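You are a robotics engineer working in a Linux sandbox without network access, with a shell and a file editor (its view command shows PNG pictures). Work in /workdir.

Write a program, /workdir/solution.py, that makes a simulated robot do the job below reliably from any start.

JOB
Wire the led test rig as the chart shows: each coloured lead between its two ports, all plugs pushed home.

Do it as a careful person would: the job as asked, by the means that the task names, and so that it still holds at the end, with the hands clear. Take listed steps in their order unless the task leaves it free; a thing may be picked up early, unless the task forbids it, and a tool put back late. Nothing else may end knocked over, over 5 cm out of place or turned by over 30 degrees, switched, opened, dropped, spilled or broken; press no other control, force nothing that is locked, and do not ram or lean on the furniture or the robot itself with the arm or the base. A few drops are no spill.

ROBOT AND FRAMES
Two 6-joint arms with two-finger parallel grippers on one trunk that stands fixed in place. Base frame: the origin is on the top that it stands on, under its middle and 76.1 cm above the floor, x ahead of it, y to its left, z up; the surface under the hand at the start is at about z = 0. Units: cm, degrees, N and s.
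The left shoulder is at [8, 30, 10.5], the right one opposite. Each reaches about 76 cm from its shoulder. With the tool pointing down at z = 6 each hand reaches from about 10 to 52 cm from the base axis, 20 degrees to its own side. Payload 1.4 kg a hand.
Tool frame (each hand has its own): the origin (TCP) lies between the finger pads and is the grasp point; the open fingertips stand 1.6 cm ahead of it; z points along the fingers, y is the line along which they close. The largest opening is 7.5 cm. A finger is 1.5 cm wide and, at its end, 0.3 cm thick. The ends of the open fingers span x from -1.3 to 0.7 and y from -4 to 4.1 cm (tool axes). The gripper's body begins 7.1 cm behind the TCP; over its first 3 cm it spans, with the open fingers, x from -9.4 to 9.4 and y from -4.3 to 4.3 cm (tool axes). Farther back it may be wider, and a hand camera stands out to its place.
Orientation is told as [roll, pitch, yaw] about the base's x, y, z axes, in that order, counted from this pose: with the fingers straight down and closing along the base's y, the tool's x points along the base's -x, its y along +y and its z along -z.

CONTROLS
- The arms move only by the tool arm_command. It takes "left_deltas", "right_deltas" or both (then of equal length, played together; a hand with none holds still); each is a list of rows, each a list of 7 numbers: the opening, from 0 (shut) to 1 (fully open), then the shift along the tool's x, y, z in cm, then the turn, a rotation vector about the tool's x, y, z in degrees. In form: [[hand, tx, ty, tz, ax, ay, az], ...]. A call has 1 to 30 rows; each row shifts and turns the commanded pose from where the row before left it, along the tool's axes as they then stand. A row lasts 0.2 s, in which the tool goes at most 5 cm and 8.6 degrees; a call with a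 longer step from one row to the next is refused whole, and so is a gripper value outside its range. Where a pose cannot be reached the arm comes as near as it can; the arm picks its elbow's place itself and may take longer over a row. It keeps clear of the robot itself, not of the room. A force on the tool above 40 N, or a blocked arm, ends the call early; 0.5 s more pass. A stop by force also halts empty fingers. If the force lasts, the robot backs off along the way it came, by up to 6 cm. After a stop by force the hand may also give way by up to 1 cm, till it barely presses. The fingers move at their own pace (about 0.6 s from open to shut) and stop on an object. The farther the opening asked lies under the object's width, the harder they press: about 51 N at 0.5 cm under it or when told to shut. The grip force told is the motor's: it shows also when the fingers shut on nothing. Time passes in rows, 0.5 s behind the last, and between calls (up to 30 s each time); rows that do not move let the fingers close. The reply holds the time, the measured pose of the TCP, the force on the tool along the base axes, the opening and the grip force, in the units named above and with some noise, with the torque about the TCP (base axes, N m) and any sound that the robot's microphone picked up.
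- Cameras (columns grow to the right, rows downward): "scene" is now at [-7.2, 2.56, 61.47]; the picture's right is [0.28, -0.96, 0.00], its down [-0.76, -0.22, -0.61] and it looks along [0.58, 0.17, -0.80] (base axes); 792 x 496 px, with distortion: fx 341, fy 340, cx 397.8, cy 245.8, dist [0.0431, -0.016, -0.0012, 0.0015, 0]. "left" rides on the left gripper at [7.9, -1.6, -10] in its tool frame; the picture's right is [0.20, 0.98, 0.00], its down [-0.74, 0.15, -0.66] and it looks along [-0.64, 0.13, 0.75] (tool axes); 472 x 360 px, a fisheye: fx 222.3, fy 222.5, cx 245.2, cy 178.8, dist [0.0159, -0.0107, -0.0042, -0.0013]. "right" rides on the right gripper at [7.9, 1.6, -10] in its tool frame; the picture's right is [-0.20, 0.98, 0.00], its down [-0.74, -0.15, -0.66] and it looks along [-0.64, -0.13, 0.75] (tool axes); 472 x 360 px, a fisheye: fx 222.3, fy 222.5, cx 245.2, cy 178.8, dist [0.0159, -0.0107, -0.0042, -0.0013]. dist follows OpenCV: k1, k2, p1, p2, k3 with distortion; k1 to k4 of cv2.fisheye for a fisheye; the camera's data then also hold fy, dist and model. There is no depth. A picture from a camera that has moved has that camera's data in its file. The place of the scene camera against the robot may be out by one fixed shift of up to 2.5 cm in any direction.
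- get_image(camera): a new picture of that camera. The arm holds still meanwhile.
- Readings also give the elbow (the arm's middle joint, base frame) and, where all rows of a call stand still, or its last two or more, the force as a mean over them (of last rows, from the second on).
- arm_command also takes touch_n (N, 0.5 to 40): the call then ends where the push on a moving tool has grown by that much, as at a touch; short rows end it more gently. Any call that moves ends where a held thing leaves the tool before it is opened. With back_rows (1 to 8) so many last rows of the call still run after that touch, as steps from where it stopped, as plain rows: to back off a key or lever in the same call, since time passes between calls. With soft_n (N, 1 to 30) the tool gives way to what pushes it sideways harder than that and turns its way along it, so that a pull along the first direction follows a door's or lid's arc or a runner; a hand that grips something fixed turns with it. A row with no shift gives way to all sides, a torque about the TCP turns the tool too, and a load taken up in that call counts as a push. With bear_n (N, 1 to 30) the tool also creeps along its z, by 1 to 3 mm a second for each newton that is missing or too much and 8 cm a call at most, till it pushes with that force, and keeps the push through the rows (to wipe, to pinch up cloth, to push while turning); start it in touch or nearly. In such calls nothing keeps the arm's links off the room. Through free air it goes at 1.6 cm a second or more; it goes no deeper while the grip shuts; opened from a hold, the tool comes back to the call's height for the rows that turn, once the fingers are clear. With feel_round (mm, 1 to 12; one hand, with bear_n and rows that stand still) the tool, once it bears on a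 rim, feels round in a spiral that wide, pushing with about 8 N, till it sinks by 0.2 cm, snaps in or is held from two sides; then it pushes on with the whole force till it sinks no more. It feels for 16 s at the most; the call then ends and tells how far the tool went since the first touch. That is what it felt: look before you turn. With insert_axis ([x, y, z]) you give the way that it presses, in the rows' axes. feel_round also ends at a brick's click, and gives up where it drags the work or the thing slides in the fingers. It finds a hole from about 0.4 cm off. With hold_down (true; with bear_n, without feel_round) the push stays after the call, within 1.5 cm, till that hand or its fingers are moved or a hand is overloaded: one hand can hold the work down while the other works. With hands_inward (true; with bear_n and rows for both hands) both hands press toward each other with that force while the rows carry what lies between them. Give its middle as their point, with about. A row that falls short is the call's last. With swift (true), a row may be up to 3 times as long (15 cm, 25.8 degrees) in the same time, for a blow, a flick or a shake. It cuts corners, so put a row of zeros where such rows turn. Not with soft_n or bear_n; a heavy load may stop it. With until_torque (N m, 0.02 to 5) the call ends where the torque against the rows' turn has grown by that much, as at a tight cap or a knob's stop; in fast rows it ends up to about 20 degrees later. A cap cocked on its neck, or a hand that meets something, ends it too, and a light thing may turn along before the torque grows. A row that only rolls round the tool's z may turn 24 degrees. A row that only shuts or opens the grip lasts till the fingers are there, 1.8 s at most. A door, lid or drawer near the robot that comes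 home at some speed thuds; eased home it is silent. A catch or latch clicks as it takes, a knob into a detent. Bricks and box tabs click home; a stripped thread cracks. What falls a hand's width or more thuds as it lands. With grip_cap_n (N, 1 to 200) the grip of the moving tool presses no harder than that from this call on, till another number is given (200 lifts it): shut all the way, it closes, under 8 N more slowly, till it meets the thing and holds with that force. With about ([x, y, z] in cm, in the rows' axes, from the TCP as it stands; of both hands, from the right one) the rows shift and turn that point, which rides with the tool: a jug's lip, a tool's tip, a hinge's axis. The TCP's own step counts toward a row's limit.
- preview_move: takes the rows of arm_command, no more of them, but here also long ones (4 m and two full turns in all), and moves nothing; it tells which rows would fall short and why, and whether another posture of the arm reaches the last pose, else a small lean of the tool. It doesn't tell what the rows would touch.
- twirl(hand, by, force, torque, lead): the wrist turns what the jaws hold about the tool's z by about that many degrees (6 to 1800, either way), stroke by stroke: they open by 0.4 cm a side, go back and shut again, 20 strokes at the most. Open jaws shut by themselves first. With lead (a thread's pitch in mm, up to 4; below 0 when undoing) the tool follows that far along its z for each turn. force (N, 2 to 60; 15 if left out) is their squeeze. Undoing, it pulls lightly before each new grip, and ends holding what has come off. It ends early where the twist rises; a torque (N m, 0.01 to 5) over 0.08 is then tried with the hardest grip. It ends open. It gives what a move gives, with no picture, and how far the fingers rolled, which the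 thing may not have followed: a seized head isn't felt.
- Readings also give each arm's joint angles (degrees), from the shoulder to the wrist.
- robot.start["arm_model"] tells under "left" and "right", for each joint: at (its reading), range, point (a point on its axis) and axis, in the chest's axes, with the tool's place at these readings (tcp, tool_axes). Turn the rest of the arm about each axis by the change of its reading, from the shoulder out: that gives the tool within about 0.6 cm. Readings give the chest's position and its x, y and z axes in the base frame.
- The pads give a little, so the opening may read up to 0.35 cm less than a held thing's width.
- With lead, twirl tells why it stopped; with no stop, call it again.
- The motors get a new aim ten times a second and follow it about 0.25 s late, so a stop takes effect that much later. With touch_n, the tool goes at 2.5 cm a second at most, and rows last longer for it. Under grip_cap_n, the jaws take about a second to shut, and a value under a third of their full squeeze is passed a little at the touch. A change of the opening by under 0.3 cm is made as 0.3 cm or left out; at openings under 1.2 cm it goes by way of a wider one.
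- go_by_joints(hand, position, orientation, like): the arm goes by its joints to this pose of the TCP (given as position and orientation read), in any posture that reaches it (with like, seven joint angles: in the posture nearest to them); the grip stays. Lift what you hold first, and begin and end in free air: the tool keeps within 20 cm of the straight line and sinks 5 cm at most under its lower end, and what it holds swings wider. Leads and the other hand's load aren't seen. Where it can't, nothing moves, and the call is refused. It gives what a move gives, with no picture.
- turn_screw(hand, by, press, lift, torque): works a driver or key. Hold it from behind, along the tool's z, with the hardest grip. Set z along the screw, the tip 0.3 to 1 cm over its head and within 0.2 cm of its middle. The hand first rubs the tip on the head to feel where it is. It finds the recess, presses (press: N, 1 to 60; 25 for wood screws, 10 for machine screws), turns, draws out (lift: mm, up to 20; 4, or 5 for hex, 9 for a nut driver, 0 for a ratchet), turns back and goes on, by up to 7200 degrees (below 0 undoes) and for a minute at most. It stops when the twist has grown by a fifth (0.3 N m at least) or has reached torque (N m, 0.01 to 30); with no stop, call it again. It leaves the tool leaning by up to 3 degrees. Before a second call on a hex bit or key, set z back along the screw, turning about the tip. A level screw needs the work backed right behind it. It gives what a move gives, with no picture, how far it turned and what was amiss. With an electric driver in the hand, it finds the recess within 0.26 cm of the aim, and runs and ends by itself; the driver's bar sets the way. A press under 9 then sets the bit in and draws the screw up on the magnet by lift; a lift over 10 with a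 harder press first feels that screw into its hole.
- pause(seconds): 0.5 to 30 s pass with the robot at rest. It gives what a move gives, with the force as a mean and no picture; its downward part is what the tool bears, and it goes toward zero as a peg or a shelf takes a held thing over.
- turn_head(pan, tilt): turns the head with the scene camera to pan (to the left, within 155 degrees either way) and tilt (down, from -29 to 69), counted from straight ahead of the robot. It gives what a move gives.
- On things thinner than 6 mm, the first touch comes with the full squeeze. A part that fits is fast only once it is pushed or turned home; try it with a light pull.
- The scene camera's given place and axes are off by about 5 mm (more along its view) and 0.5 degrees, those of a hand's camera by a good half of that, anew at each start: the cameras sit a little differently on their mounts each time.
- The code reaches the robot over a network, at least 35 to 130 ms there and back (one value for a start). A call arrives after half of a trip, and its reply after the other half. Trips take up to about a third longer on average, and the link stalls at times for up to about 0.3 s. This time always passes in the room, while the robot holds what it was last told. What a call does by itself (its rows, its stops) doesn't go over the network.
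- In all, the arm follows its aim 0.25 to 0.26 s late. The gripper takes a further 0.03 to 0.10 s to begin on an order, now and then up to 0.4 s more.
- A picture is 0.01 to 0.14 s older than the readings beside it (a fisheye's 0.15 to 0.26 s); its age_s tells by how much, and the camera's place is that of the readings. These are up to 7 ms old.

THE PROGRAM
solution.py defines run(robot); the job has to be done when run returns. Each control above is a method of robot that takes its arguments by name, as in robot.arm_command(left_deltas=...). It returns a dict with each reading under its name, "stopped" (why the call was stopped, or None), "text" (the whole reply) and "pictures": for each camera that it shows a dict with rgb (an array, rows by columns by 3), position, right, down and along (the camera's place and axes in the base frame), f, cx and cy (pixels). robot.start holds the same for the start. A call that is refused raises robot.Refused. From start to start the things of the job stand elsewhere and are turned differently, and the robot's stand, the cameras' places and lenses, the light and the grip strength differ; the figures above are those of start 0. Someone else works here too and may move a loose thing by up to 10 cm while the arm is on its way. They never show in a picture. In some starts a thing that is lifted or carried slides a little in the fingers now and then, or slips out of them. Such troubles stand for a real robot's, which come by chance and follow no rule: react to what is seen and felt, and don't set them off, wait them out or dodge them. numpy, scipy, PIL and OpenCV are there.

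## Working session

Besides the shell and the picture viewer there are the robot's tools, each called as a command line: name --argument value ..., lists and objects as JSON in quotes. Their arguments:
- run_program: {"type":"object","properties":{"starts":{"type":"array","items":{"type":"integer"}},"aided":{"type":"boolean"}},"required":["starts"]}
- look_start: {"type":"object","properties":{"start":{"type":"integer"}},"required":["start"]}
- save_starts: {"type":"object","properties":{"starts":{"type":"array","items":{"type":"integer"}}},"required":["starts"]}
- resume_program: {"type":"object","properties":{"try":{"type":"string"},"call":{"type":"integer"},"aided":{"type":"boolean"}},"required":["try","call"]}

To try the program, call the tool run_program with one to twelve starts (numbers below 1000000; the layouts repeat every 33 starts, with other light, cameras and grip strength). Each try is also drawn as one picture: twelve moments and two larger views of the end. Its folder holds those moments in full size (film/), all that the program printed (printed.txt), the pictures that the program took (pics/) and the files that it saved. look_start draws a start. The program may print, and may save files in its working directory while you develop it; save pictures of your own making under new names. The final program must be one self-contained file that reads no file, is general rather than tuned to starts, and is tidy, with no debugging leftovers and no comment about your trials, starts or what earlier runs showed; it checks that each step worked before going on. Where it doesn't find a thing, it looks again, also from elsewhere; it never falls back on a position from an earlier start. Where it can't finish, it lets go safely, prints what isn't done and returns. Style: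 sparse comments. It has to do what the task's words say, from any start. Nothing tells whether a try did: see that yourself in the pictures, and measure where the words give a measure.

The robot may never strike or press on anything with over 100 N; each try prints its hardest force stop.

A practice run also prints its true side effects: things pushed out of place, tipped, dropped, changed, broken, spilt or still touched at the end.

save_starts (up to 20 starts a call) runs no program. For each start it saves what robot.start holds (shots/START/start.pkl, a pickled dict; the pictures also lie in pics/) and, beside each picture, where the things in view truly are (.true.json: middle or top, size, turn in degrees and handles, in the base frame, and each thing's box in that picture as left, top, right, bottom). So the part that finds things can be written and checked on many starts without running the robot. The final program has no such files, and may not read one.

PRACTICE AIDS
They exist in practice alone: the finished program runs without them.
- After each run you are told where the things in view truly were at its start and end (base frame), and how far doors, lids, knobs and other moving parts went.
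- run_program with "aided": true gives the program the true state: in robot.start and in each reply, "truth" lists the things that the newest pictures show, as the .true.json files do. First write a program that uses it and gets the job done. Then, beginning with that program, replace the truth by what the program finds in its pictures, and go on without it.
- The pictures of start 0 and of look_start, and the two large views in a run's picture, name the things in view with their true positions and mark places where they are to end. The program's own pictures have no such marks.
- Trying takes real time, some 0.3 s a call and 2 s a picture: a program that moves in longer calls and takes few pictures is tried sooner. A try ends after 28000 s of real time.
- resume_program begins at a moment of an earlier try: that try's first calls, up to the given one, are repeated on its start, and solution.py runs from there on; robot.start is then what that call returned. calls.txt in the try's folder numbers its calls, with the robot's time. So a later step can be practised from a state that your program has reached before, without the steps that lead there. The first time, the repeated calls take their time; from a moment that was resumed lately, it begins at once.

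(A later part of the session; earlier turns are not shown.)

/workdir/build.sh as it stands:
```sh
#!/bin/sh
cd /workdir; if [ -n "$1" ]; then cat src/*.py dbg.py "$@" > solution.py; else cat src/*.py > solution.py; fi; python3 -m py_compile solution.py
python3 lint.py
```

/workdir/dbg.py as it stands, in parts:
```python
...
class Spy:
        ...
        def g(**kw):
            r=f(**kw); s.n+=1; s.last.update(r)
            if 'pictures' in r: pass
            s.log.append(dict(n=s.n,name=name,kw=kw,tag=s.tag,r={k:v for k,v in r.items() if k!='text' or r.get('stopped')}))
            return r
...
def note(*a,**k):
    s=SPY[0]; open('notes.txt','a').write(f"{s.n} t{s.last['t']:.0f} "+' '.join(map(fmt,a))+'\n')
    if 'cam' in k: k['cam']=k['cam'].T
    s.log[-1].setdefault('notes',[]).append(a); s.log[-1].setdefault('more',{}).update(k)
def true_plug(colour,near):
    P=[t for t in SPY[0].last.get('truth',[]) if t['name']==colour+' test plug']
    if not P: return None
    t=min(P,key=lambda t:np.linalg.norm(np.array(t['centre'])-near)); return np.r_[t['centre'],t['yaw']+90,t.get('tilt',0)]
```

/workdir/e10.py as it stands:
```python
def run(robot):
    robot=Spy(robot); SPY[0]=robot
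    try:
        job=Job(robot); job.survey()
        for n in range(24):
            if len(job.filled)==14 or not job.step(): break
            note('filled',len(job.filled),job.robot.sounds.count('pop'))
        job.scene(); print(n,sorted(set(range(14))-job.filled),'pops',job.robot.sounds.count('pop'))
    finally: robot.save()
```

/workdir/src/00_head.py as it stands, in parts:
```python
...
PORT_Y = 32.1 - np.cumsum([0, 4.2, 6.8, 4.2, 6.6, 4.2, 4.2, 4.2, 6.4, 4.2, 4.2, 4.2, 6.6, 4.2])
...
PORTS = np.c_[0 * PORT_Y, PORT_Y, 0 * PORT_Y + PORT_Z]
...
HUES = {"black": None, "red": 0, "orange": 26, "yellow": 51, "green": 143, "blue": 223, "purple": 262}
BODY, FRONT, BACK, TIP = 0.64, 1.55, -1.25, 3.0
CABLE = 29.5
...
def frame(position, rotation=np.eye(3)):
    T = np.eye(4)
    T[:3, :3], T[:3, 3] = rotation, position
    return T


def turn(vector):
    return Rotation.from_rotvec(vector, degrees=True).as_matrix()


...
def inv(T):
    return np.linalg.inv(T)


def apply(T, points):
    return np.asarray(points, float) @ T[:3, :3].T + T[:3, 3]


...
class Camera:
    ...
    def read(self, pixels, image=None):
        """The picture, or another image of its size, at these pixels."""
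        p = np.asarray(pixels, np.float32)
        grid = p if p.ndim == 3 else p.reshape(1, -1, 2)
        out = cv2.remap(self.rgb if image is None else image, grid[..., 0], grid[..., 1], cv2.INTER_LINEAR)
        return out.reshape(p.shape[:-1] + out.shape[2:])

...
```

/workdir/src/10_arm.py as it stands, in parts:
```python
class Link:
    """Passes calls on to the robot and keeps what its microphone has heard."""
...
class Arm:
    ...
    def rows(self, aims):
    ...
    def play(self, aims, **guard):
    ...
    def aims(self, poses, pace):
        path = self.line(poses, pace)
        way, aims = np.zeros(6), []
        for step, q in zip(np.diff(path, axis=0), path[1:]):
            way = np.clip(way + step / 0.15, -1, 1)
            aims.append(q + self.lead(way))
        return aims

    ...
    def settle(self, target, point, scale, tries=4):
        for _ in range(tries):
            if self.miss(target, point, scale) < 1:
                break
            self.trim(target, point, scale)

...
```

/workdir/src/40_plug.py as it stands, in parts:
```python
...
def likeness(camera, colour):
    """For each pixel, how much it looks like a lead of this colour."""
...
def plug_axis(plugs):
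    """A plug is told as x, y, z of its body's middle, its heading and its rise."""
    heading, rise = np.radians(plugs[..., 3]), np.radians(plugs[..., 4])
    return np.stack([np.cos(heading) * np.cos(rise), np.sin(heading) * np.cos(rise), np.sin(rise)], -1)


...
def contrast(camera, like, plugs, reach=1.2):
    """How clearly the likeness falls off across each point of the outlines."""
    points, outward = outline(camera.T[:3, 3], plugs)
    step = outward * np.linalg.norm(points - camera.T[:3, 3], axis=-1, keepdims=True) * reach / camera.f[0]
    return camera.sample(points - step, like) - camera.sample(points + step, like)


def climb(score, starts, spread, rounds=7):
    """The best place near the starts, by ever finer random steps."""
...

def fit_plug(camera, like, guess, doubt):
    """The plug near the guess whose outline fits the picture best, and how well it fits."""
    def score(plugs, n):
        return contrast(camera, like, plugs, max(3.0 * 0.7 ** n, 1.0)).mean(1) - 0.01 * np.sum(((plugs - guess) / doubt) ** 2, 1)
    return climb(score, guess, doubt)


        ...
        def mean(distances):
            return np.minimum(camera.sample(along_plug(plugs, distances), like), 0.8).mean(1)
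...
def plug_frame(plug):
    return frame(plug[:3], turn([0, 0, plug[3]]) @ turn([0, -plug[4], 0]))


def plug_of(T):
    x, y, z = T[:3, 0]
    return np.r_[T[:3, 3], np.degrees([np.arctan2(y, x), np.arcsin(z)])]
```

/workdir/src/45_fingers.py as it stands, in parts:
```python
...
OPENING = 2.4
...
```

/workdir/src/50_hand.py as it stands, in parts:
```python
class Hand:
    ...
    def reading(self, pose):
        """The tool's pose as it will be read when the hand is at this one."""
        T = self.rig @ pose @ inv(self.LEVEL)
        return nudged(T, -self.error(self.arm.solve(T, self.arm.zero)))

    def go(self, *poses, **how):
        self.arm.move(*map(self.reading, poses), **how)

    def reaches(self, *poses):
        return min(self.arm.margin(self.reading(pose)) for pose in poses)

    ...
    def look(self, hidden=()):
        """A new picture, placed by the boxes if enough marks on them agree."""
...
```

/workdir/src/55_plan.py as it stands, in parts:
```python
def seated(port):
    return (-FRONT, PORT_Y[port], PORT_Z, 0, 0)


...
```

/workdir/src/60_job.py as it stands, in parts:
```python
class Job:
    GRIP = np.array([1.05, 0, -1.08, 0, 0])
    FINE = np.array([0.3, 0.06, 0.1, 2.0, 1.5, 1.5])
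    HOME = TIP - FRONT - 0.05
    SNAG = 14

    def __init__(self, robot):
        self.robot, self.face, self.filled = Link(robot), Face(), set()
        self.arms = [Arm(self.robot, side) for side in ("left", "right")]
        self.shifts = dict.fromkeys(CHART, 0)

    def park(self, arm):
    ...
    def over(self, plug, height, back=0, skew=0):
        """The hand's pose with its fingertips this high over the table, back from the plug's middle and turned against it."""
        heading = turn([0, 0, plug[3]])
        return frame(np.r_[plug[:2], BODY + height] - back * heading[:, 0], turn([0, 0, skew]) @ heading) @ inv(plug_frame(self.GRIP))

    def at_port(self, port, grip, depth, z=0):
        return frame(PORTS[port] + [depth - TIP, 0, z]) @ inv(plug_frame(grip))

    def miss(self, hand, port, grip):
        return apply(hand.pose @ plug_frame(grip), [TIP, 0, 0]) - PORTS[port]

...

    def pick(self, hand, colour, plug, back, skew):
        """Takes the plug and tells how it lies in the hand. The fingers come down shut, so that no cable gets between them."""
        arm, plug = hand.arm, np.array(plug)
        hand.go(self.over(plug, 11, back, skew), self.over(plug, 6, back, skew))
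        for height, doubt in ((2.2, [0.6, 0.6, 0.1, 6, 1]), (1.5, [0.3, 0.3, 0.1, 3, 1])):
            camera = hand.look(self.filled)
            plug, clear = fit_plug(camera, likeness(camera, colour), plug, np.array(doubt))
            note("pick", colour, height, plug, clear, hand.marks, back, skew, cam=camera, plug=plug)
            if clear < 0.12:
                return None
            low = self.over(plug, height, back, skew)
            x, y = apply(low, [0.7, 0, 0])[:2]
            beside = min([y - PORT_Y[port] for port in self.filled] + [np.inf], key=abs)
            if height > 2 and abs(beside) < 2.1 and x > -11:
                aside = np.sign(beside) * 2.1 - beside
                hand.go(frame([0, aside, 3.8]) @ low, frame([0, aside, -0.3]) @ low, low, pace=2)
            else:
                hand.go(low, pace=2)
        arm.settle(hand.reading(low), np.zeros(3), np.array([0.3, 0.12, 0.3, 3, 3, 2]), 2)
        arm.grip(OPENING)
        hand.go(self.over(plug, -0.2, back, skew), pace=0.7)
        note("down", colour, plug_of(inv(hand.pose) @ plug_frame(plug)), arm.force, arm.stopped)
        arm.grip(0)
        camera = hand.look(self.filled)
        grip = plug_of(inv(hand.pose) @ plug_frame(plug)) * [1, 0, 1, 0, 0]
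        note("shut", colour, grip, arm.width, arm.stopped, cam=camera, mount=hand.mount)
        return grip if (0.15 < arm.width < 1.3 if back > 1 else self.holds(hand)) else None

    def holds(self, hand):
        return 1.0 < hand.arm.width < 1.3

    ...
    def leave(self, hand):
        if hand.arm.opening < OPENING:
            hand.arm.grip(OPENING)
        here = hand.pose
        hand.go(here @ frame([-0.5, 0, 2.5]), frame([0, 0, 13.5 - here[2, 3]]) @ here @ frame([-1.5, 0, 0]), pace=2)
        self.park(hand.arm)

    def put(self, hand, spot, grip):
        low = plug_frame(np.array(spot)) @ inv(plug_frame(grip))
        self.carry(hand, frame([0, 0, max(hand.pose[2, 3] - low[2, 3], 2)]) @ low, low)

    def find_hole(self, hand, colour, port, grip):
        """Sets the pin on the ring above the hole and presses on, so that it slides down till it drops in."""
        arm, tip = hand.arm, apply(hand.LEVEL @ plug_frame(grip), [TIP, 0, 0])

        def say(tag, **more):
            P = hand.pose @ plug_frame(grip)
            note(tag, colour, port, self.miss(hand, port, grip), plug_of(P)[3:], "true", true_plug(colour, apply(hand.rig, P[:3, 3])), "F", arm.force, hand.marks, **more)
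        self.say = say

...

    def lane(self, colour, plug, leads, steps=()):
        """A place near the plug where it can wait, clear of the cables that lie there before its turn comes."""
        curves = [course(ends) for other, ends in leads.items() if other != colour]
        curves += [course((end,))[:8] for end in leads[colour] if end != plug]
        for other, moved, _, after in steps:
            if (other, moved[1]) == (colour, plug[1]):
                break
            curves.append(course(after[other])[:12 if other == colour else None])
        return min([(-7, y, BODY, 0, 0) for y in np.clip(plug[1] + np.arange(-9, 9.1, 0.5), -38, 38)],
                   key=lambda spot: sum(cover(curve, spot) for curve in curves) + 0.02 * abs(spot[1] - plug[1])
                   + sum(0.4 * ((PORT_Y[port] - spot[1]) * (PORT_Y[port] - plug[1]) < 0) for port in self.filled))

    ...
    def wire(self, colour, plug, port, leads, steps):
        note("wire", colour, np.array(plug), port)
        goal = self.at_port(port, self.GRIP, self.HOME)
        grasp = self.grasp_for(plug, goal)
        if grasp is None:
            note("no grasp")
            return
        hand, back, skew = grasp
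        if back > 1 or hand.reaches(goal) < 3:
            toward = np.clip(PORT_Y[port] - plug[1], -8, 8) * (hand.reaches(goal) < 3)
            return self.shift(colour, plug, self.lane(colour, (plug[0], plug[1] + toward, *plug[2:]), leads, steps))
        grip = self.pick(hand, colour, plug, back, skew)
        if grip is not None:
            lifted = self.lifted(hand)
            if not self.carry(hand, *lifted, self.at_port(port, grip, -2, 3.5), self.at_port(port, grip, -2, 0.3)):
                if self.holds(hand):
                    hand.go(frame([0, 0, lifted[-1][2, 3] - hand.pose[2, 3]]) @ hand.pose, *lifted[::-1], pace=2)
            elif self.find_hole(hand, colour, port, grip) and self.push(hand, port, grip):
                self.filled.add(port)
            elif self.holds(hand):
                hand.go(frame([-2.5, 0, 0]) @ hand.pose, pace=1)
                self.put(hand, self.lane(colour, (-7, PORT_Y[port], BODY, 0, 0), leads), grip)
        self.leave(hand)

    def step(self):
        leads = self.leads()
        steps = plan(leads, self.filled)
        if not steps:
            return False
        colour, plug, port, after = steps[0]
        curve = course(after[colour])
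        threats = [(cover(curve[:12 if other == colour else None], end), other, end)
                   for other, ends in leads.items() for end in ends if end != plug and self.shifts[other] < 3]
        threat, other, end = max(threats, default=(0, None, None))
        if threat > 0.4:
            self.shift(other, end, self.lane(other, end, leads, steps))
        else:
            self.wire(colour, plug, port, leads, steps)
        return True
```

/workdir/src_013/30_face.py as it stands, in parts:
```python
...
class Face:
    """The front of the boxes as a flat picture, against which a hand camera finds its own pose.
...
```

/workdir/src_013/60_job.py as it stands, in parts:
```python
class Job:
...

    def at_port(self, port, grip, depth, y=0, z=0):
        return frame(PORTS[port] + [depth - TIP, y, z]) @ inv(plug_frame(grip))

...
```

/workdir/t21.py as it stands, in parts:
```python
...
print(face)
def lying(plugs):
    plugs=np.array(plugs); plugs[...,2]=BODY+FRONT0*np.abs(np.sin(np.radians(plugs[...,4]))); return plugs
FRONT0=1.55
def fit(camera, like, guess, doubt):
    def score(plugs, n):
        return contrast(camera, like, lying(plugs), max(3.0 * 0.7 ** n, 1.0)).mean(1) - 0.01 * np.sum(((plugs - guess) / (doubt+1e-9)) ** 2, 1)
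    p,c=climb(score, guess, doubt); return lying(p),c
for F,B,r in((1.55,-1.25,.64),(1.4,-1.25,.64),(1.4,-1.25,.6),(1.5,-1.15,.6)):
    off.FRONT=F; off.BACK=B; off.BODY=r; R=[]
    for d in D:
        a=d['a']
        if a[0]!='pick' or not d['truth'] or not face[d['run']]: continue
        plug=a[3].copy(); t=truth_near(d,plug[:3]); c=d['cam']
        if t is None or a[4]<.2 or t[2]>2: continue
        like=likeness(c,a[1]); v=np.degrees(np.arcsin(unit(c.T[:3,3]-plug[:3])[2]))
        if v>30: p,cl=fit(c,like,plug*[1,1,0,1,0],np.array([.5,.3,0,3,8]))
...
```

```bash
cd /workdir; python3 - <<'E'
import re
def sub(f,a,b):
    s=open(f).read(); assert s.count(a)==1,(f,a,s.count(a)); open(f,'w').write(s.replace(a,b))
sub('src/00_head.py','0.64, 1.55, -1.25, 3.0','0.64, 1.5, -1.15, 3.0')
sub('src/40_plug.py','''def fit_plug(camera, like, guess, doubt):
    """The plug near the guess whose outline fits the picture best, and how well it fits."""
    def score(plugs, n):
        return contrast(camera, like, plugs, max(3.0 * 0.7 ** n, 1.0)).mean(1) - 0.01 * np.sum(((plugs - guess) / doubt) ** 2, 1)
    return climb(score, guess, doubt)
''','''def lying(plugs):
    """The plugs at the height that the table gives them at their rise."""
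    plugs = np.array(plugs, float)
    plugs[..., 2] = BODY + FRONT * np.abs(plug_axis(plugs)[..., 2])
    return plugs


def fit_plug(camera, like, guess, doubt):
    """The plug on the table near the guess whose outline fits the picture best, and how well it fits."""
    def score(plugs, n):
        far = np.sum(((plugs - guess) / (doubt + 1e-9)) ** 2, 1)
        return contrast(camera, like, lying(plugs), max(3.0 * 0.7 ** n, 1.0)).mean(1) - 0.01 * far
    plug, clear = climb(score, guess, doubt)
    return lying(plug), clear
''')
s=open('src/60_job.py').read()
a=s.index('    def pick(');b=s.index('    def holds(')
s=s[:a]+'''    def sight(self, hand, colour, plug, back, skew):
        """Brings the hand down over the plug and measures how it lies. The fingers are shut, so that no cable gets between them."""
        hand.go(self.over(plug, 11, back, skew), self.over(plug, 6, back, skew))
        camera = hand.look(self.filled)
        far, clear = fit_plug(camera, likeness(camera, colour), np.array(plug), np.array([0.6, 0.6, 0, 6, 8]))
        note("pick", colour, 6, far, clear, hand.marks, back, skew, cam=camera, plug=far)
        if clear < 0.12:
            return None
        self.descend(hand, self.over(far, 2.2, back, skew))
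        camera = hand.look(self.filled)
        like = likeness(camera, colour)
        rise = min(far[4], fit_plug(camera, like, far, np.array([0.3, 0.3, 0, 3, 6]))[0][4], key=abs)
        far[4] = np.clip(rise + 1.5, -15, 8) * (abs(rise + 0.5) > 3.5)
        near, clear = fit_plug(camera, like, far, np.array([0.3, 0.3, 0, 3, 0]))
        note("pick", colour, 2, near, clear, hand.marks, back, skew, rise, cam=camera, plug=near)
        return near if clear > 0.12 else None

    def descend(self, hand, low):
        """Goes down between the cables that hang from the ports."""
        x, y = apply(low, [0.7, 0, 0])[:2]
        beside = min([y - PORT_Y[port] for port in self.filled] + [np.inf], key=abs)
        aside = np.sign(beside) * 2.1 - beside
        way = [frame([0, aside, 3.8]) @ low, frame([0, aside, -0.3]) @ low] if abs(beside) < 2.1 and x > -11 else []
        hand.go(*way, low, pace=2)

    def close_on(self, hand, plug, back=0, skew=0):
        """Takes the plug from just above it and tells how it lies in the hand."""
        arm, above = hand.arm, self.over(plug, 1.5, back, skew)
        hand.go(above, pace=2)
        arm.settle(hand.reading(above), np.zeros(3), np.array([0.3, 0.12, 0.3, 3, 3, 2]), 2)
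        arm.grip(OPENING)
        hand.go(self.over(plug, -0.2, back, skew), pace=0.7)
        arm.grip(0)
        camera = hand.look(self.filled)
        grip = plug_of(inv(hand.pose) @ plug_frame(plug)) * [1, 0, 1, 0, 1]
        note("shut", grip, arm.width, arm.stopped, cam=camera, mount=hand.mount)
        return grip if (0.15 < arm.width < 1.3 if back > 1 else self.holds(hand)) else None

    def pick(self, hand, colour, plug, back, skew):
        plug = self.sight(hand, colour, plug, back, skew)
        return None if plug is None else self.close_on(hand, plug, back, skew)

'''+s[b:]
s=s.replace("np.r_[plug[:2], BODY + height] - back","np.r_[plug[:2], plug[2] + height] - back")
s=s.replace('''    def at_port(self, port, grip, depth, z=0):
        return frame(PORTS[port] + [depth - TIP, 0, z]) @ inv(plug_frame(grip))''','''    def at_port(self, port, grip, depth, y=0, z=0):
        return frame(PORTS[port] + [depth - TIP, y, z]) @ inv(plug_frame(grip))''')
s=s.replace("HOME = TIP - FRONT - 0.05","HOME = 1.4")
s=s.replace("low = plug_frame(np.array(spot)) @ inv(plug_frame(grip))","low = frame(spot[:3], turn([0, 0, spot[3]])) @ inv(frame(grip[:3]))")
a=s.index('    def find_hole(');b=s.index('    def lane(')
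s=s[:a]+'''    def say(self, tag, hand, colour, port, grip, **more):
        P = hand.pose @ plug_frame(grip)
        note(tag, colour, port, self.miss(hand, port, grip), plug_of(P)[3:], "true", true_plug(colour, apply(hand.rig, P[:3, 3])), "F", hand.arm.force, hand.marks, **more)

    def aim(self, hand, colour, port, grip, start):
        """Brings the pin's tip to this place before the port."""
        tip = apply(hand.LEVEL @ plug_frame(grip), [TIP, 0, 0])
        hand.look(self.filled | {port})
        hand.go(self.at_port(port, grip, *start), pace=1)
        for _ in range(3):
            self.say("aim", hand, colour, port, grip, cam=hand.look(self.filled | {port}), mount=hand.mount)
            if np.all(np.abs(self.miss(hand, port, grip) - start) < [0.4, 0.1, 0.15]):
                break
            hand.arm.settle(hand.reading(self.at_port(port, grip, *start)), tip, self.FINE, 2)

    def push(self, hand, colour, port, grip, moves=True):
        """Pushes ever harder along the port's axis till the plug snaps home; tells whether it went in at all."""
        arm, tip = hand.arm, apply(hand.LEVEL @ plug_frame(grip), [TIP, 0, 0])
        snaps, start = self.robot.sounds.count("snap"), self.miss(hand, port, grip)
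        rest, strain = arm.aims([hand.reading(self.at_port(port, grip, self.HOME))], 3)[-1], arm.strain(tip, hand.rig[:3, 0])
        for force in (6, 12, 17, 22, 27, 32):
            arm.play([rest + force * strain] * 2)
            self.say("push%d" % force, hand, colour, port, grip)
            note("lead", arm.stopped, self.robot.sounds.count("snap") > snaps)
            went = self.miss(hand, port, grip) - start
            inside = np.abs(went[1:]).max() < 1.2 and (force != 12 or went[0] > 0.55 or not moves)
            if self.robot.sounds.count("snap") > snaps:
                self.home.add(port)
            if port in self.home or not inside:
                break
        arm.play(list(np.linspace(arm.aim, arm.q, 4)[1:]))
        self.say("eased", hand, colour, port, grip)
        return port in self.home or inside

    def insert(self, hand, colour, port, grip):
        """Sets the pin on the ring above the hole and presses on, so that it slides down till it drops in."""
        drift = 0
        for aside, above in ((0, 0.4), (0, 0.3), (0.2, 0.7), (-0.2, 0.7)):
            self.aim(hand, colour, port, grip, (-0.8, aside - drift, above))
            start = self.miss(hand, port, grip)
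            hand.go(self.at_port(port, grip, self.HOME, aside - drift, above), pace=0.2)
            self.say("swept", hand, colour, port, grip)
            end = self.miss(hand, port, grip)
            if not self.holds(hand):
                break
            if abs(end[1]) < 0.35 and abs(end[2]) < 0.45 and self.push(hand, colour, port, grip):
                return True
            drift = (end[1] - start[1]) * start[2] / max(start[2] - end[2], start[2], 0.1)
            hand.go(frame([-1.5, 0, 0]) @ hand.pose, self.at_port(port, grip, -1.8), pace=1)
        return False

    def press(self, colour, port):
        """Takes hold of a plug that sits in its port and pushes it home."""
        plug = np.array(seated(port)) - [0.4, 0, 0, 0, 0]
        hand = max(self.hands, key=lambda hand: hand.reaches(self.over(plug, 0)))
        note("press", colour, port)
        hand.go(self.over(plug, 8), self.over(plug, 3))
        hand.look(self.filled)
        grip = self.close_on(hand, plug)
        if grip is not None:
            self.push(hand, colour, port, grip, moves=False)
        self.leave(hand)

'''+s[b:]
s=s.replace("self.at_port(port, grip, -2, 3.5), self.at_port(port, grip, -2, 0.3)","self.at_port(port, grip, -2, z=3.5), self.at_port(port, grip, -2, z=0.3)")
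s=s.replace("elif self.find_hole(hand, colour, port, grip) and self.push(hand, port, grip):","elif self.insert(hand, colour, port, grip):")
s=s.replace("self.robot, self.face, self.filled = Link(robot), Face(), set()","self.robot, self.face, self.filled, self.home = Link(robot), Face(), set(), set()")
s=s.replace('''            self.wire(colour, plug, port, leads, steps)
        return True''','''            self.wire(colour, plug, port, leads, steps)
            if port in self.filled - self.home:
                self.press(colour, port)
        return True''')
open('src/60_job.py','w').write(s)
E
sed -i 's/range(24)/range(20)/; s/sorted(set(range(14))-job.filled)/sorted(set(range(14))-job.home)/' e10.py; ./build.sh e10.py
cat > s.py <<'E'
import sys,re,glob
# one line per action: s.py run [from to]
def nums(t): return [float(x) for x in re.findall(r'-?\d+\.?\d*',t)]
for run in sys.argv[1].split(','):
  for f in sorted(glob.glob(f'runs/{run}*/notes.txt' if '_' not in run else f'runs/{run}/notes.txt')):
    print('\n==',f.split('/')[1],end=''); bad=len(sys.argv)>2; rows=[]
    for l in open(f):
        w=l.split(); n,tag=w[0],w[2]; br=re.findall(r'\[(.*?)\]',l)
        if tag in('wire','shift','press','tug'):
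            v=nums(br[0]) if br else None
            rows.append(f"{n} {tag} {w[3][:3]}"+(f" ({v[0]:.0f},{v[1]:.0f},{v[3]:.0f})" if v else '')+(f">{w[-1]}" if tag in('wire','press') else ">%.0f"%nums(br[1])[1]))
        elif not rows: continue
        elif tag=='pick':
            c=nums(l.split(']')[1]); r=nums(br[0])[4]
            if c[0]<.25: rows[-1]+=f" c{c[0]:.2f}"
            if w[4]=='2' and (r or c[2] or c[3]): rows[-1]+=f" r{r:.0f}b{c[2]:g}s{c[3]:g}"
        elif tag=='shut':
            x=nums(l.split(']')[1])[0]; g=nums(br[0])
            if not 1.1<x<1.2 or not .3<g[0]<1.4: rows[-1]+=f" W{x} gx{g[0]}"
        elif tag=='carry' and w[3]!='None': rows[-1]+=' SNAG'
        elif tag=='swept':
            v=nums(br[0]); rows[-1]+=' s' if abs(v[1])<.35 and abs(v[2])<.45 else f" S({v[1]:.1f},{v[2]:.1f})"
        elif tag.startswith('push'): last=tag[4:]
        elif tag=='lead': snap=w[-1]=='True'
        elif tag=='eased': rows[-1]+=f" {last}{'!' if snap else '?'}"
        elif tag in('no','pop','lost','why'): rows[-1]+=' '+' '.join(w[2:])
        elif tag=='filled' and w[4]!='0': rows[-1]+=' pops'+w[4]
    ok=[r for r in rows if re.search(r'>\d+( r-?\d+b0s0)? s \d+!$',r)]
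    print(' clean',len(ok),'of',len(rows),'t',w[1])
    for r in rows:
        if not bad or r not in ok: print(' ',r)
E
```

```text
unused: ['run', 'time']
```

run_program --starts '[0,7,13,30,18,4]' --aided true

```text
start 0: the program ran to its end; ended at 933 s after 638 calls; force stops 0; side effects: none; picture: runs/016_start0/film.png
truly, at the start (base frame, cm): black test lead middle [26.9, 41.1, 0.3]; black test plug middle [37.4, 39.5, 0.6], turned -111.0 degrees; black test plug middle [35.8, 35.2, 0.6], turned -111.0 degrees; red test lead middle [22.6, 32.8, 0.3]; red test plug middle [32.8, 29.9, 0.6], turned -119.0 degrees; red test plug middle [30.5, 25.9, 0.6], turned -119.0 degrees; orange test lead middle [25.4, 22.3, 0.3]; orange test plug middle [35.8, 20.0, 0.6], turned -116.0 degrees; orange test plug middle [33.8, 15.8, 0.6], turned -116.0 degrees; blue test lead middle [27.4, 13.3, 0.3]; blue test plug middle [37.5, 10.1, 0.6], turned -120.0 degrees; blue test plug middle [35.2, 6.1, 0.6], turned -120.0 degrees; yellow test lead middle [23.3, 3.3, 0.3]; yellow test plug middle [33.5, 0.6, 0.6], turned -117.0 degrees; yellow test plug middle [31.4, -3.5, 0.6], turned -117.0 degrees; green test lead middle [30.1, -7.0, 0.3]
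truly, at the end (base frame, cm): black test lead middle [36.7, 26.1, 3.3]; black test plug middle [43.4, 36.4, 4.0], turned -90.0 degrees; black test plug middle [43.4, 14.6, 4.0], turned -91.0 degrees; red test lead middle [37.0, 31.3, 3.4]; red test plug middle [43.4, 29.6, 4.0], turned -90.0 degrees; red test plug middle [43.4, 40.5, 4.0], turned -88.0 degrees; orange test lead middle [33.3, 22.0, 2.1]; orange test plug middle [43.4, 25.4, 4.0], turned -90.0 degrees; orange test plug middle [43.4, 18.8, 4.0], turned -90.0 degrees; blue test lead middle [35.0, -0.7, 2.5]; blue test plug middle [43.4, -8.6, 4.0], turned -91.0 degrees; blue test plug middle [43.4, 6.2, 4.0], turned -90.0 degrees; yellow test lead middle [34.4, 1.1, 1.9]; yellow test plug middle [43.4, 10.4, 4.0], turned -90.0 degrees; yellow test plug middle [43.4, -4.4, 4.0], turned -90.0 degrees; green test lead middle [35.1, -9.4, 3.1]
17 [] pops 0

start 7: the program ran to its end; ended at 804 s after 530 calls; force stops 0; side effects: none; picture: runs/016_start7/film.png
truly, at the start (base frame, cm): black test lead middle [29.6, 23.1, 0.3]; black test plug middle [39.9, 25.8, 0.6], turned -87.0 degrees; black test plug middle [40.1, 21.2, 0.6], turned -87.0 degrees; red test lead middle [24.4, 6.8, 0.3]; red test plug middle [31.2, 14.7, 0.6], turned -59.0 degrees; red test plug middle [34.1, 11.1, 0.6], turned -54.0 degrees; orange test lead middle [22.5, 3.1, 0.4]; orange test plug middle [32.8, 5.2, 0.7], turned -90.0 degrees; orange test plug middle [33.0, 0.5, 0.6], turned -93.0 degrees; blue test lead middle [27.8, -7.1, 0.3]; blue test plug middle [38.0, -5.7, 0.6], turned -87.0 degrees; blue test plug middle [38.3, -10.3, 0.6], turned -87.0 degrees; yellow test lead middle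 [16.5, -10.2, 0.3]; yellow test plug middle [26.4, -6.5, 0.7], turned -83.0 degrees; yellow test plug middle [27.0, -11.1, 0.6], turned -83.0 degrees; green test lead middle [19.2, -22.9, 0.3]
truly, at the end (base frame, cm): black test lead middle [36.7, 10.6, 2.7]; black test plug middle [43.4, -0.4, 4.0], turned -90.0 degrees; black test plug middle [43.4, 21.4, 4.0], turned -90.0 degrees; red test lead middle [34.7, 19.8, 2.2]; red test plug middle [43.4, 14.6, 4.0], turned -90.0 degrees; red test plug middle [43.4, 25.6, 4.0], turned -89.0 degrees; orange test lead middle [34.0, 7.0, 2.3]; orange test plug middle [43.4, 3.8, 4.0], turned -90.0 degrees; orange test plug middle [43.4, 10.4, 4.0], turned -90.0 degrees; blue test lead middle [34.4, -19.9, 1.2]; blue test plug middle [43.4, -23.6, 4.0], turned -90.0 degrees; blue test plug middle [42.9, -13.0, 0.6], turned -35.0 degrees; yellow test lead middle [35.0, -12.0, 2.7]; yellow test plug middle [43.4, -19.4, 4.0], turned -90.0 degrees; yellow test plug middle [43.4, -4.6, 4.0], turned -90.0 degrees; green test lead middle [31.9, -33.8, 1.9]
19 [7, 8, 12] pops 0

start 13: the program ran to its end; ended at 1118 s after 794 calls; force stops 0; side effects: none; picture: runs/016_start13/film.png
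truly, at the start (base frame, cm): black test lead middle [26.4, 34.1, 0.3]; black test plug middle [37.0, 34.2, 0.6], turned -102.0 degrees; black test plug middle [36.1, 29.7, 0.6], turned -102.0 degrees; red test lead middle [23.4, 21.5, 0.3]; red test plug middle [33.7, 24.1, 0.6], turned -88.0 degrees; red test plug middle [33.8, 19.5, 0.6], turned -88.0 degrees; orange test lead middle [21.9, 15.0, 0.3]; orange test plug middle [32.5, 14.7, 0.6], turned -104.0 degrees; orange test plug middle [31.4, 10.3, 0.6], turned -104.0 degrees; blue test lead middle [25.4, 2.7, 0.3]; blue test plug middle [35.9, 4.4, 0.6], turned -93.0 degrees; blue test plug middle [35.6, -0.2, 0.6], turned -93.0 degrees; yellow test lead middle [19.9, -8.0, 0.3]; yellow test plug middle [30.4, -4.6, 0.6], turned -79.0 degrees; yellow test plug middle [29.8, -9.1, 0.6], turned -82.0 degrees; green test lead middle [22.4, -15.9, 0.3]
truly, at the end (base frame, cm): black test lead middle [32.6, 31.9, 1.3]; black test plug middle [43.4, 31.4, 4.0], turned -90.0 degrees; black test plug middle [41.2, 26.7, 0.7], turned -107.0 degrees; red test lead middle [34.3, 30.0, 2.6]; red test plug middle [43.4, 24.6, 4.0], turned -90.0 degrees; red test plug middle [43.4, 35.6, 4.0], turned -90.0 degrees; orange test lead middle [33.3, 17.1, 2.1]; orange test plug middle [43.4, 20.4, 4.0], turned -90.0 degrees; orange test plug middle [43.4, 13.8, 4.0], turned -90.0 degrees; blue test lead middle [42.4, 6.1, 2.5]; blue test plug middle [43.7, 16.7, 0.6], turned -176.0 degrees; blue test plug middle [43.4, 1.2, 4.0], turned -90.0 degrees; yellow test lead middle [33.8, -2.0, 2.0]; yellow test plug middle [43.1, 5.4, 4.0], turned -90.0 degrees; yellow test plug middle [43.4, -9.4, 4.0], turned -90.0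 degrees; green test lead middle [35.9, -14.8, 2.6]
19 [5, 6, 10] pops 0

start 30: the program ran to its end; ended at 951 s after 648 calls; force stops 0; side effects: none; picture: runs/016_start30/film.png
truly, at the start (base frame, cm): black test lead middle [22.3, 24.7, 0.3]; black test plug middle [31.2, 30.5, 0.6], turned -69.0 degrees; black test plug middle [32.8, 26.2, 0.6], turned -69.0 degrees; red test lead middle [21.7, 15.4, 0.3]; red test plug middle [30.3, 21.4, 0.6], turned -68.0 degrees; red test plug middle [32.1, 17.2, 0.6], turned -68.0 degrees; orange test lead middle [28.0, 6.7, 0.3]; orange test plug middle [37.1, 12.0, 0.6], turned -72.0 degrees; orange test plug middle [38.5, 7.7, 0.6], turned -72.0 degrees; blue test lead middle [23.3, -3.6, 0.5]; blue test plug middle [32.3, 0.5, 0.6], turned -80.0 degrees; blue test plug middle [34.4, -2.7, 0.6], turned -77.0 degrees; yellow test lead middle [22.7, -7.8, 0.3]; yellow test plug middle [34.2, -9.9, 0.6], turned -108.0 degrees; yellow test plug middle [30.3, -13.4, 0.6], turned -104.0 degrees; green test lead middle [19.5, -23.3, 0.3]
truly, at the end (base frame, cm): black test lead middle [35.5, 16.5, 3.3]; black test plug middle [43.4, 4.6, 4.0], turned -90.0 degrees; black test plug middle [43.4, 26.4, 4.0], turned -90.0 degrees; red test lead middle [34.8, 24.3, 2.4]; red test plug middle [43.4, 19.6, 4.0], turned -90.0 degrees; red test plug middle [43.4, 30.6, 4.0], turned -90.0 degrees; orange test lead middle [33.3, 12.0, 2.0]; orange test plug middle [43.4, 15.4, 4.0], turned -90.0 degrees; orange test plug middle [43.4, 8.8, 4.0], turned -90.0 degrees; blue test lead middle [35.3, -11.3, 2.5]; blue test plug middle [43.4, -18.6, 4.0], turned -90.0 degrees; blue test plug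 middle [43.4, -3.8, 4.0], turned -90.0 degrees; yellow test lead middle [33.9, -6.9, 2.0]; yellow test plug middle [43.4, 0.4, 4.0], turned -90.0 degrees; yellow test plug middle [43.4, -14.4, 4.0], turned -90.0 degrees; green test lead middle [35.8, -19.5, 2.7]
18 [12] pops 0

start 18: the program ran to its end; ended at 764 s after 529 calls; force stops 0; side effects: none; picture: runs/016_start18/film.png
truly, at the start (base frame, cm): black test lead middle [26.9, 30.0, 0.6]; black test plug middle [28.5, 40.6, 0.7], turned -23.0 degrees; black test plug middle [35.4, 37.5, 0.7], turned -39.0 degrees; red test lead middle [28.0, 29.7, 0.3]; red test plug middle [38.7, 27.7, 0.6], turned -111.0 degrees; red test plug middle [36.3, 23.8, 0.6], turned -109.0 degrees; orange test lead middle [26.9, 19.5, 0.3]; orange test plug middle [37.3, 17.2, 0.6], turned -116.0 degrees; orange test plug middle [35.3, 13.0, 0.6], turned -116.0 degrees; blue test lead middle [28.1, 1.6, 0.3]; blue test plug middle [37.3, 6.9, 0.6], turned -73.0 degrees; blue test plug middle [38.6, 2.5, 0.6], turned -73.0 degrees; yellow test lead middle [28.2, -7.9, 0.3]; yellow test plug middle [37.6, -3.2, 0.6], turned -76.0 degrees; yellow test plug middle [38.8, -7.6, 0.6], turned -76.0 degrees; green test lead middle [18.3, -18.5, 0.3]
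truly, at the end (base frame, cm): black test lead middle [36.2, 22.8, 3.4]; black test plug middle [43.4, 31.4, 4.0], turned -91.0 degrees; black test plug middle [43.4, 9.6, 4.0], turned -91.0 degrees; red test lead middle [33.7, 28.8, 2.2]; red test plug middle [43.4, 35.6, 4.0], turned -90.0 degrees; red test plug middle [43.4, 24.6, 4.0], turned -90.0 degrees; orange test lead middle [33.3, 17.2, 2.1]; orange test plug middle [43.4, 20.4, 4.0], turned -90.0 degrees; orange test plug middle [43.4, 13.8, 4.0], turned -90.0 degrees; blue test lead middle [35.1, -6.1, 2.5]; blue test plug middle [43.4, -13.6, 4.0], turned -90.0 degrees; blue test plug middle [43.4, 1.2, 4.0], turned -90.0 degrees; yellow test lead middle [33.8, -2.1, 2.2]; yellow test plug middle [43.4, 5.4, 4.0], turned -90.0 degrees; yellow test plug middle [43.3, -9.4, 4.0], turned -90.0 degrees; green test lead middle [33.0, -4.4, 1.3]
16 [12] pops 0

start 4: the program ran to its end; ended at 1240 s after 844 calls; force stops 0; side effects: none; picture: runs/016_start4/film.png
truly, at the start (base frame, cm): black test lead middle [22.9, 20.5, 0.3]; black test plug middle [31.0, 27.4, 0.6], turned -62.0 degrees; black test plug middle [33.2, 23.3, 0.6], turned -62.0 degrees; red test lead middle [22.7, 11.4, 0.3]; red test plug middle [32.1, 16.4, 0.6], turned -74.0 degrees; red test plug middle [33.3, 12.0, 0.6], turned -74.0 degrees; orange test lead middle [29.8, 2.7, 0.3]; orange test plug middle [40.2, 4.2, 0.6], turned -94.0 degrees; orange test plug middle [39.9, -0.3, 0.6], turned -94.0 degrees; blue test lead middle [21.5, -9.3, 0.4]; blue test plug middle [31.9, -5.4, 0.6], turned -79.0 degrees; blue test plug middle [31.6, -10.6, 0.6], turned -81.0 degrees; yellow test lead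 middle [26.8, -13.8, 0.3]; yellow test plug middle [37.3, -14.6, 0.6], turned -107.0 degrees; yellow test plug middle [36.0, -19.0, 0.6], turned -107.0 degrees; green test lead middle [21.5, -25.5, 0.4]
truly, at the end (base frame, cm): black test lead middle [30.9, 21.6, 1.3]; black test plug middle [33.6, 32.6, 0.7], turned -32.0 degrees; black test plug middle [43.4, 21.4, 4.0], turned -90.0 degrees; red test lead middle [34.6, 19.8, 2.3]; red test plug middle [43.4, 14.6, 4.0], turned -90.0 degrees; red test plug middle [43.4, 25.6, 4.0], turned -90.0 degrees; orange test lead middle [33.3, 11.5, 1.2]; orange test plug middle [40.5, 5.1, 0.7], turned -141.0 degrees; orange test plug middle [43.4, 10.4, 4.0], turned -90.0 degrees; blue test lead middle [27.7, -4.8, 0.3]; blue test plug middle [38.1, 0.0, 0.6], turned -84.0 degrees; blue test plug middle [37.6, -10.7, 0.7], turned -102.0 degrees; yellow test lead middle [33.9, -12.0, 2.1]; yellow test plug middle [43.4, -4.6, 4.0], turned -90.0 degrees; yellow test plug middle [43.4, -19.4, 4.0], turned -90.0 degrees; green test lead middle [35.0, -24.7, 3.6]
19 [4, 5, 7, 10, 12] pops 0
```

```bash
cd /workdir; cp -r src src_016
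python3 s.py 016 bad
```

```text
== 016_start0 clean 9 of 19 t t932
  19 shift bla (-9,27,-21)>36
  122 wire pur (-5,-29,13)>13 r-5b0s0 s 12? s 12? S(0.3,-0.8) s 32?
  181 press pur>13 22!
  229 wire ora (-10,7,-45)>4 S(-0.2,-0.7) s 17!
  291 wire gre (-4,-12,-0)>12 r-3b0s0 s 32?
  322 press gre>12 12!
  392 wire gre (-5,-18,32)>8 r-3b0s0 S(0.5,-0.1) s 17!
  426 wire blu (-4,3,7)>10 s 12? s 17!
  462 wire yel (-6,-5,36)>6 r-5b0s0 S(0.6,0.1) S(-0.4,0.0) S(1.1,0.6) S(-0.5,0.4)
  550 wire bla (-6,36,56)>5 r-10b0s0 s 12? s 12? S(0.1,-0.5) S(-0.2,-0.8)

== 016_start13 clean 6 of 23 t t1117
  19 shift bla (-9,26,-12)>25 r-3b0s0
  63 shift pur (-7,-34,-6)>-36
  190 wire ora (-12,11,-9)>3 W1.16 gx0.17 S(0.6,-1.7) S(0.9,-1.8) S(0.8,-1.4) s 12?
  264 wire ora (-6,17,-9)>3 S(-0.0,-0.8) S(-0.1,-0.8) s 17!
  307 wire ora (-12,6,-54)>4 S(-0.3,-0.5) s 17!
  343 wire blu (-9,-4,-2)>7 r-3b0s0 S(-0.5,-0.4) s 32?
  384 press blu>7 32!
  403 wire yel (-15,-13,7)>9 S(-0.3,-0.5) S(-0.5,-0.5) s 12!
  447 shift blu (-4,3,8)>6
  463 wire yel (-11,-4,56)>6 r-3b0s0 s 12? s 12? S(0.4,0.0) S(-0.4,0.1)
  532 wire yel (-7,1,38)>6 s 32?
  558 press yel>6 32?
  579 wire gre (-4,-24,45)>8 r-12b0s0 S(-1.0,-1.6) S(-0.8,-1.8) S(-0.2,-0.5) 12? S(-1.0,-1.4) SNAG
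  653 wire gre (-6,-9,37)>8 r-13b0s0 S(0.4,-0.8) s 12? S(0.6,-0.3) s 12?
  715 wire gre (-8,-6,42)>8 r-9b0s0 s 32?
  747 press gre>8 12!
  793 wire blu (-1,13,93)>10 no grasp

== 016_start18 clean 8 of 18 t t764
  99 wire gre (-16,-21,17)>8 c0.23 r-4b0s0 s 32?
  127 press gre>8 22!
  144 wire pur (-8,-25,-1)>11 r-3b0s0 s 32?
  171 press pur>11 17!
  187 wire pur (-7,-30,-30)>13 s 12? s 12? S(0.2,-0.6) s 12?
  269 wire gre (-5,-12,-33)>12 c0.10
  278 wire gre (-4,-12,-29)>12 c0.23 r-3b0s0 W0.0 gx0.7
  326 wire red (-9,20,-21)>2 S(0.4,-0.9) S(0.0,-1.1) s 12!
  400 wire ora (-8,8,-34)>4 s 12? s 17!
  466 wire bla (-16,29,85)>1 s 12? s 17!

== 016_start30 clean 8 of 20 t t951
  47 wire gre (-16,-17,11)>12 r-6b0s0 s 12? S(-0.1,-1.6) s 12? s 32?
  113 press gre>12 32?
  133 shift gre (-15,-22,12)>-24 r-11b0s0
  149 shift red (-13,19,22)>18
  192 wire pur (-5,-15,-11)>13 s 12? S(-0.0,-1.0) s 17!
  287 wire gre (-5,-24,19)>8 c0.21 r-8b0s0 s 12? s 32?
  327 press gre>8 22!
  369 wire red (-12,25,32)>2 S(0.3,-1.0) s 12!
  433 wire red (-3,17,-2)>0 W0.0 gx-0.1
  477 wire ora (-3,15,17)>3 S(0.0,-0.6) S(-0.1,-0.7) s 12? s 12?
  540 wire ora (-6,18,31)>3 S(-0.1,-0.5) s 17!
  602 wire bla (-9,38,47)>5 S(0.1,-0.6) S(-0.2,-0.6) s 17!

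== 016_start4 clean 7 of 21 t t1240
  103 shift blu (-13,-4,12)>-5
  179 shift blu (-11,2,20)>6
  223 wire gre (-13,-21,-2)>8 r-3b0s0 W1.17 gx0.22 s 12!
  248 wire pur (-7,-30,-20)>13 S(0.1,-1.1) s 12? s 12!
  325 wire gre (-8,-16,-54)>12 c0.21 r-10b0s0 S(0.2,-1.7) S(0.1,-1.8) S(0.1,-0.9) S(0.0,-0.7)
  381 wire gre (-5,-27,-15)>12 c0.19 r-4b0s0 s 12? s 12? s 12? S(-0.4,-0.6)
  445 wire gre (-7,-24,-8)>12 r-10b0s0 s 12? S(0.1,-0.8) S(0.2,-0.5) s 12?
  503 wire gre (-6,-28,-22)>12 c0.23 r-7b0s0 s 12? s 12? s 12? s 12?
  563 wire gre (-6,-25,-5)>12 r-9b0s0 S(0.1,-0.5) S(0.1,-1.6) S(0.1,-0.7) s 12?
  618 wire gre (-6,-28,-20)>12 c0.24 r-6b0s0 s 12? s 12? s 12? S(-0.1,-1.2)
  674 wire gre (-6,-25,-4)>12 r-7b0s0 s 12? S(-0.3,-1.2) s 12? s 12?
  731 wire gre (-6,-28,-17)>12 r-6b0s0 s 12? s 12? s 12? S(-0.2,-1.1)
  782 wire gre (-6,-25,-5)>12 c0.19 r-7b0s0 s 12? s 32?
  823 press gre>12 32?

== 016_start7 clean 8 of 22 t t802
  19 wire gre (-16,-21,-10)>8 r-7b0s0 s 32?
  53 press gre>8 W0.0 gx0.78
  118 wire gre (-18,-17,-17)>12 r-6b0s0 S(-0.1,-1.0) s 32?
  155 press gre>12 32?
  199 wire ora (-12,12,-1)>4 S(0.8,-0.8) S(0.9,-0.8) S(0.9,-0.3) s 12!
  347 wire red (-2,14,21)>0 c0.24 s 27!
  378 wire ora (-5,2,-24)>3 S(-0.3,-0.7) s 17!
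  440 wire yel (-14,-12,-67)>9 r0b0s20 S(-0.6,-1.0) S(-0.4,-1.2) S(-0.0,-0.8) s 12?
  524 wire blu (-2,-7,47)>7 no grasp
  525 wire blu (-2,-7,48)>7 no grasp
  526 wire blu (-2,-7,48)>7 no grasp
  527 wire blu (-2,-7,47)>7 no grasp
  528 wire blu (-2,-7,48)>7 no grasp
  529 wire blu (-2,-7,48)>7 no grasp
```

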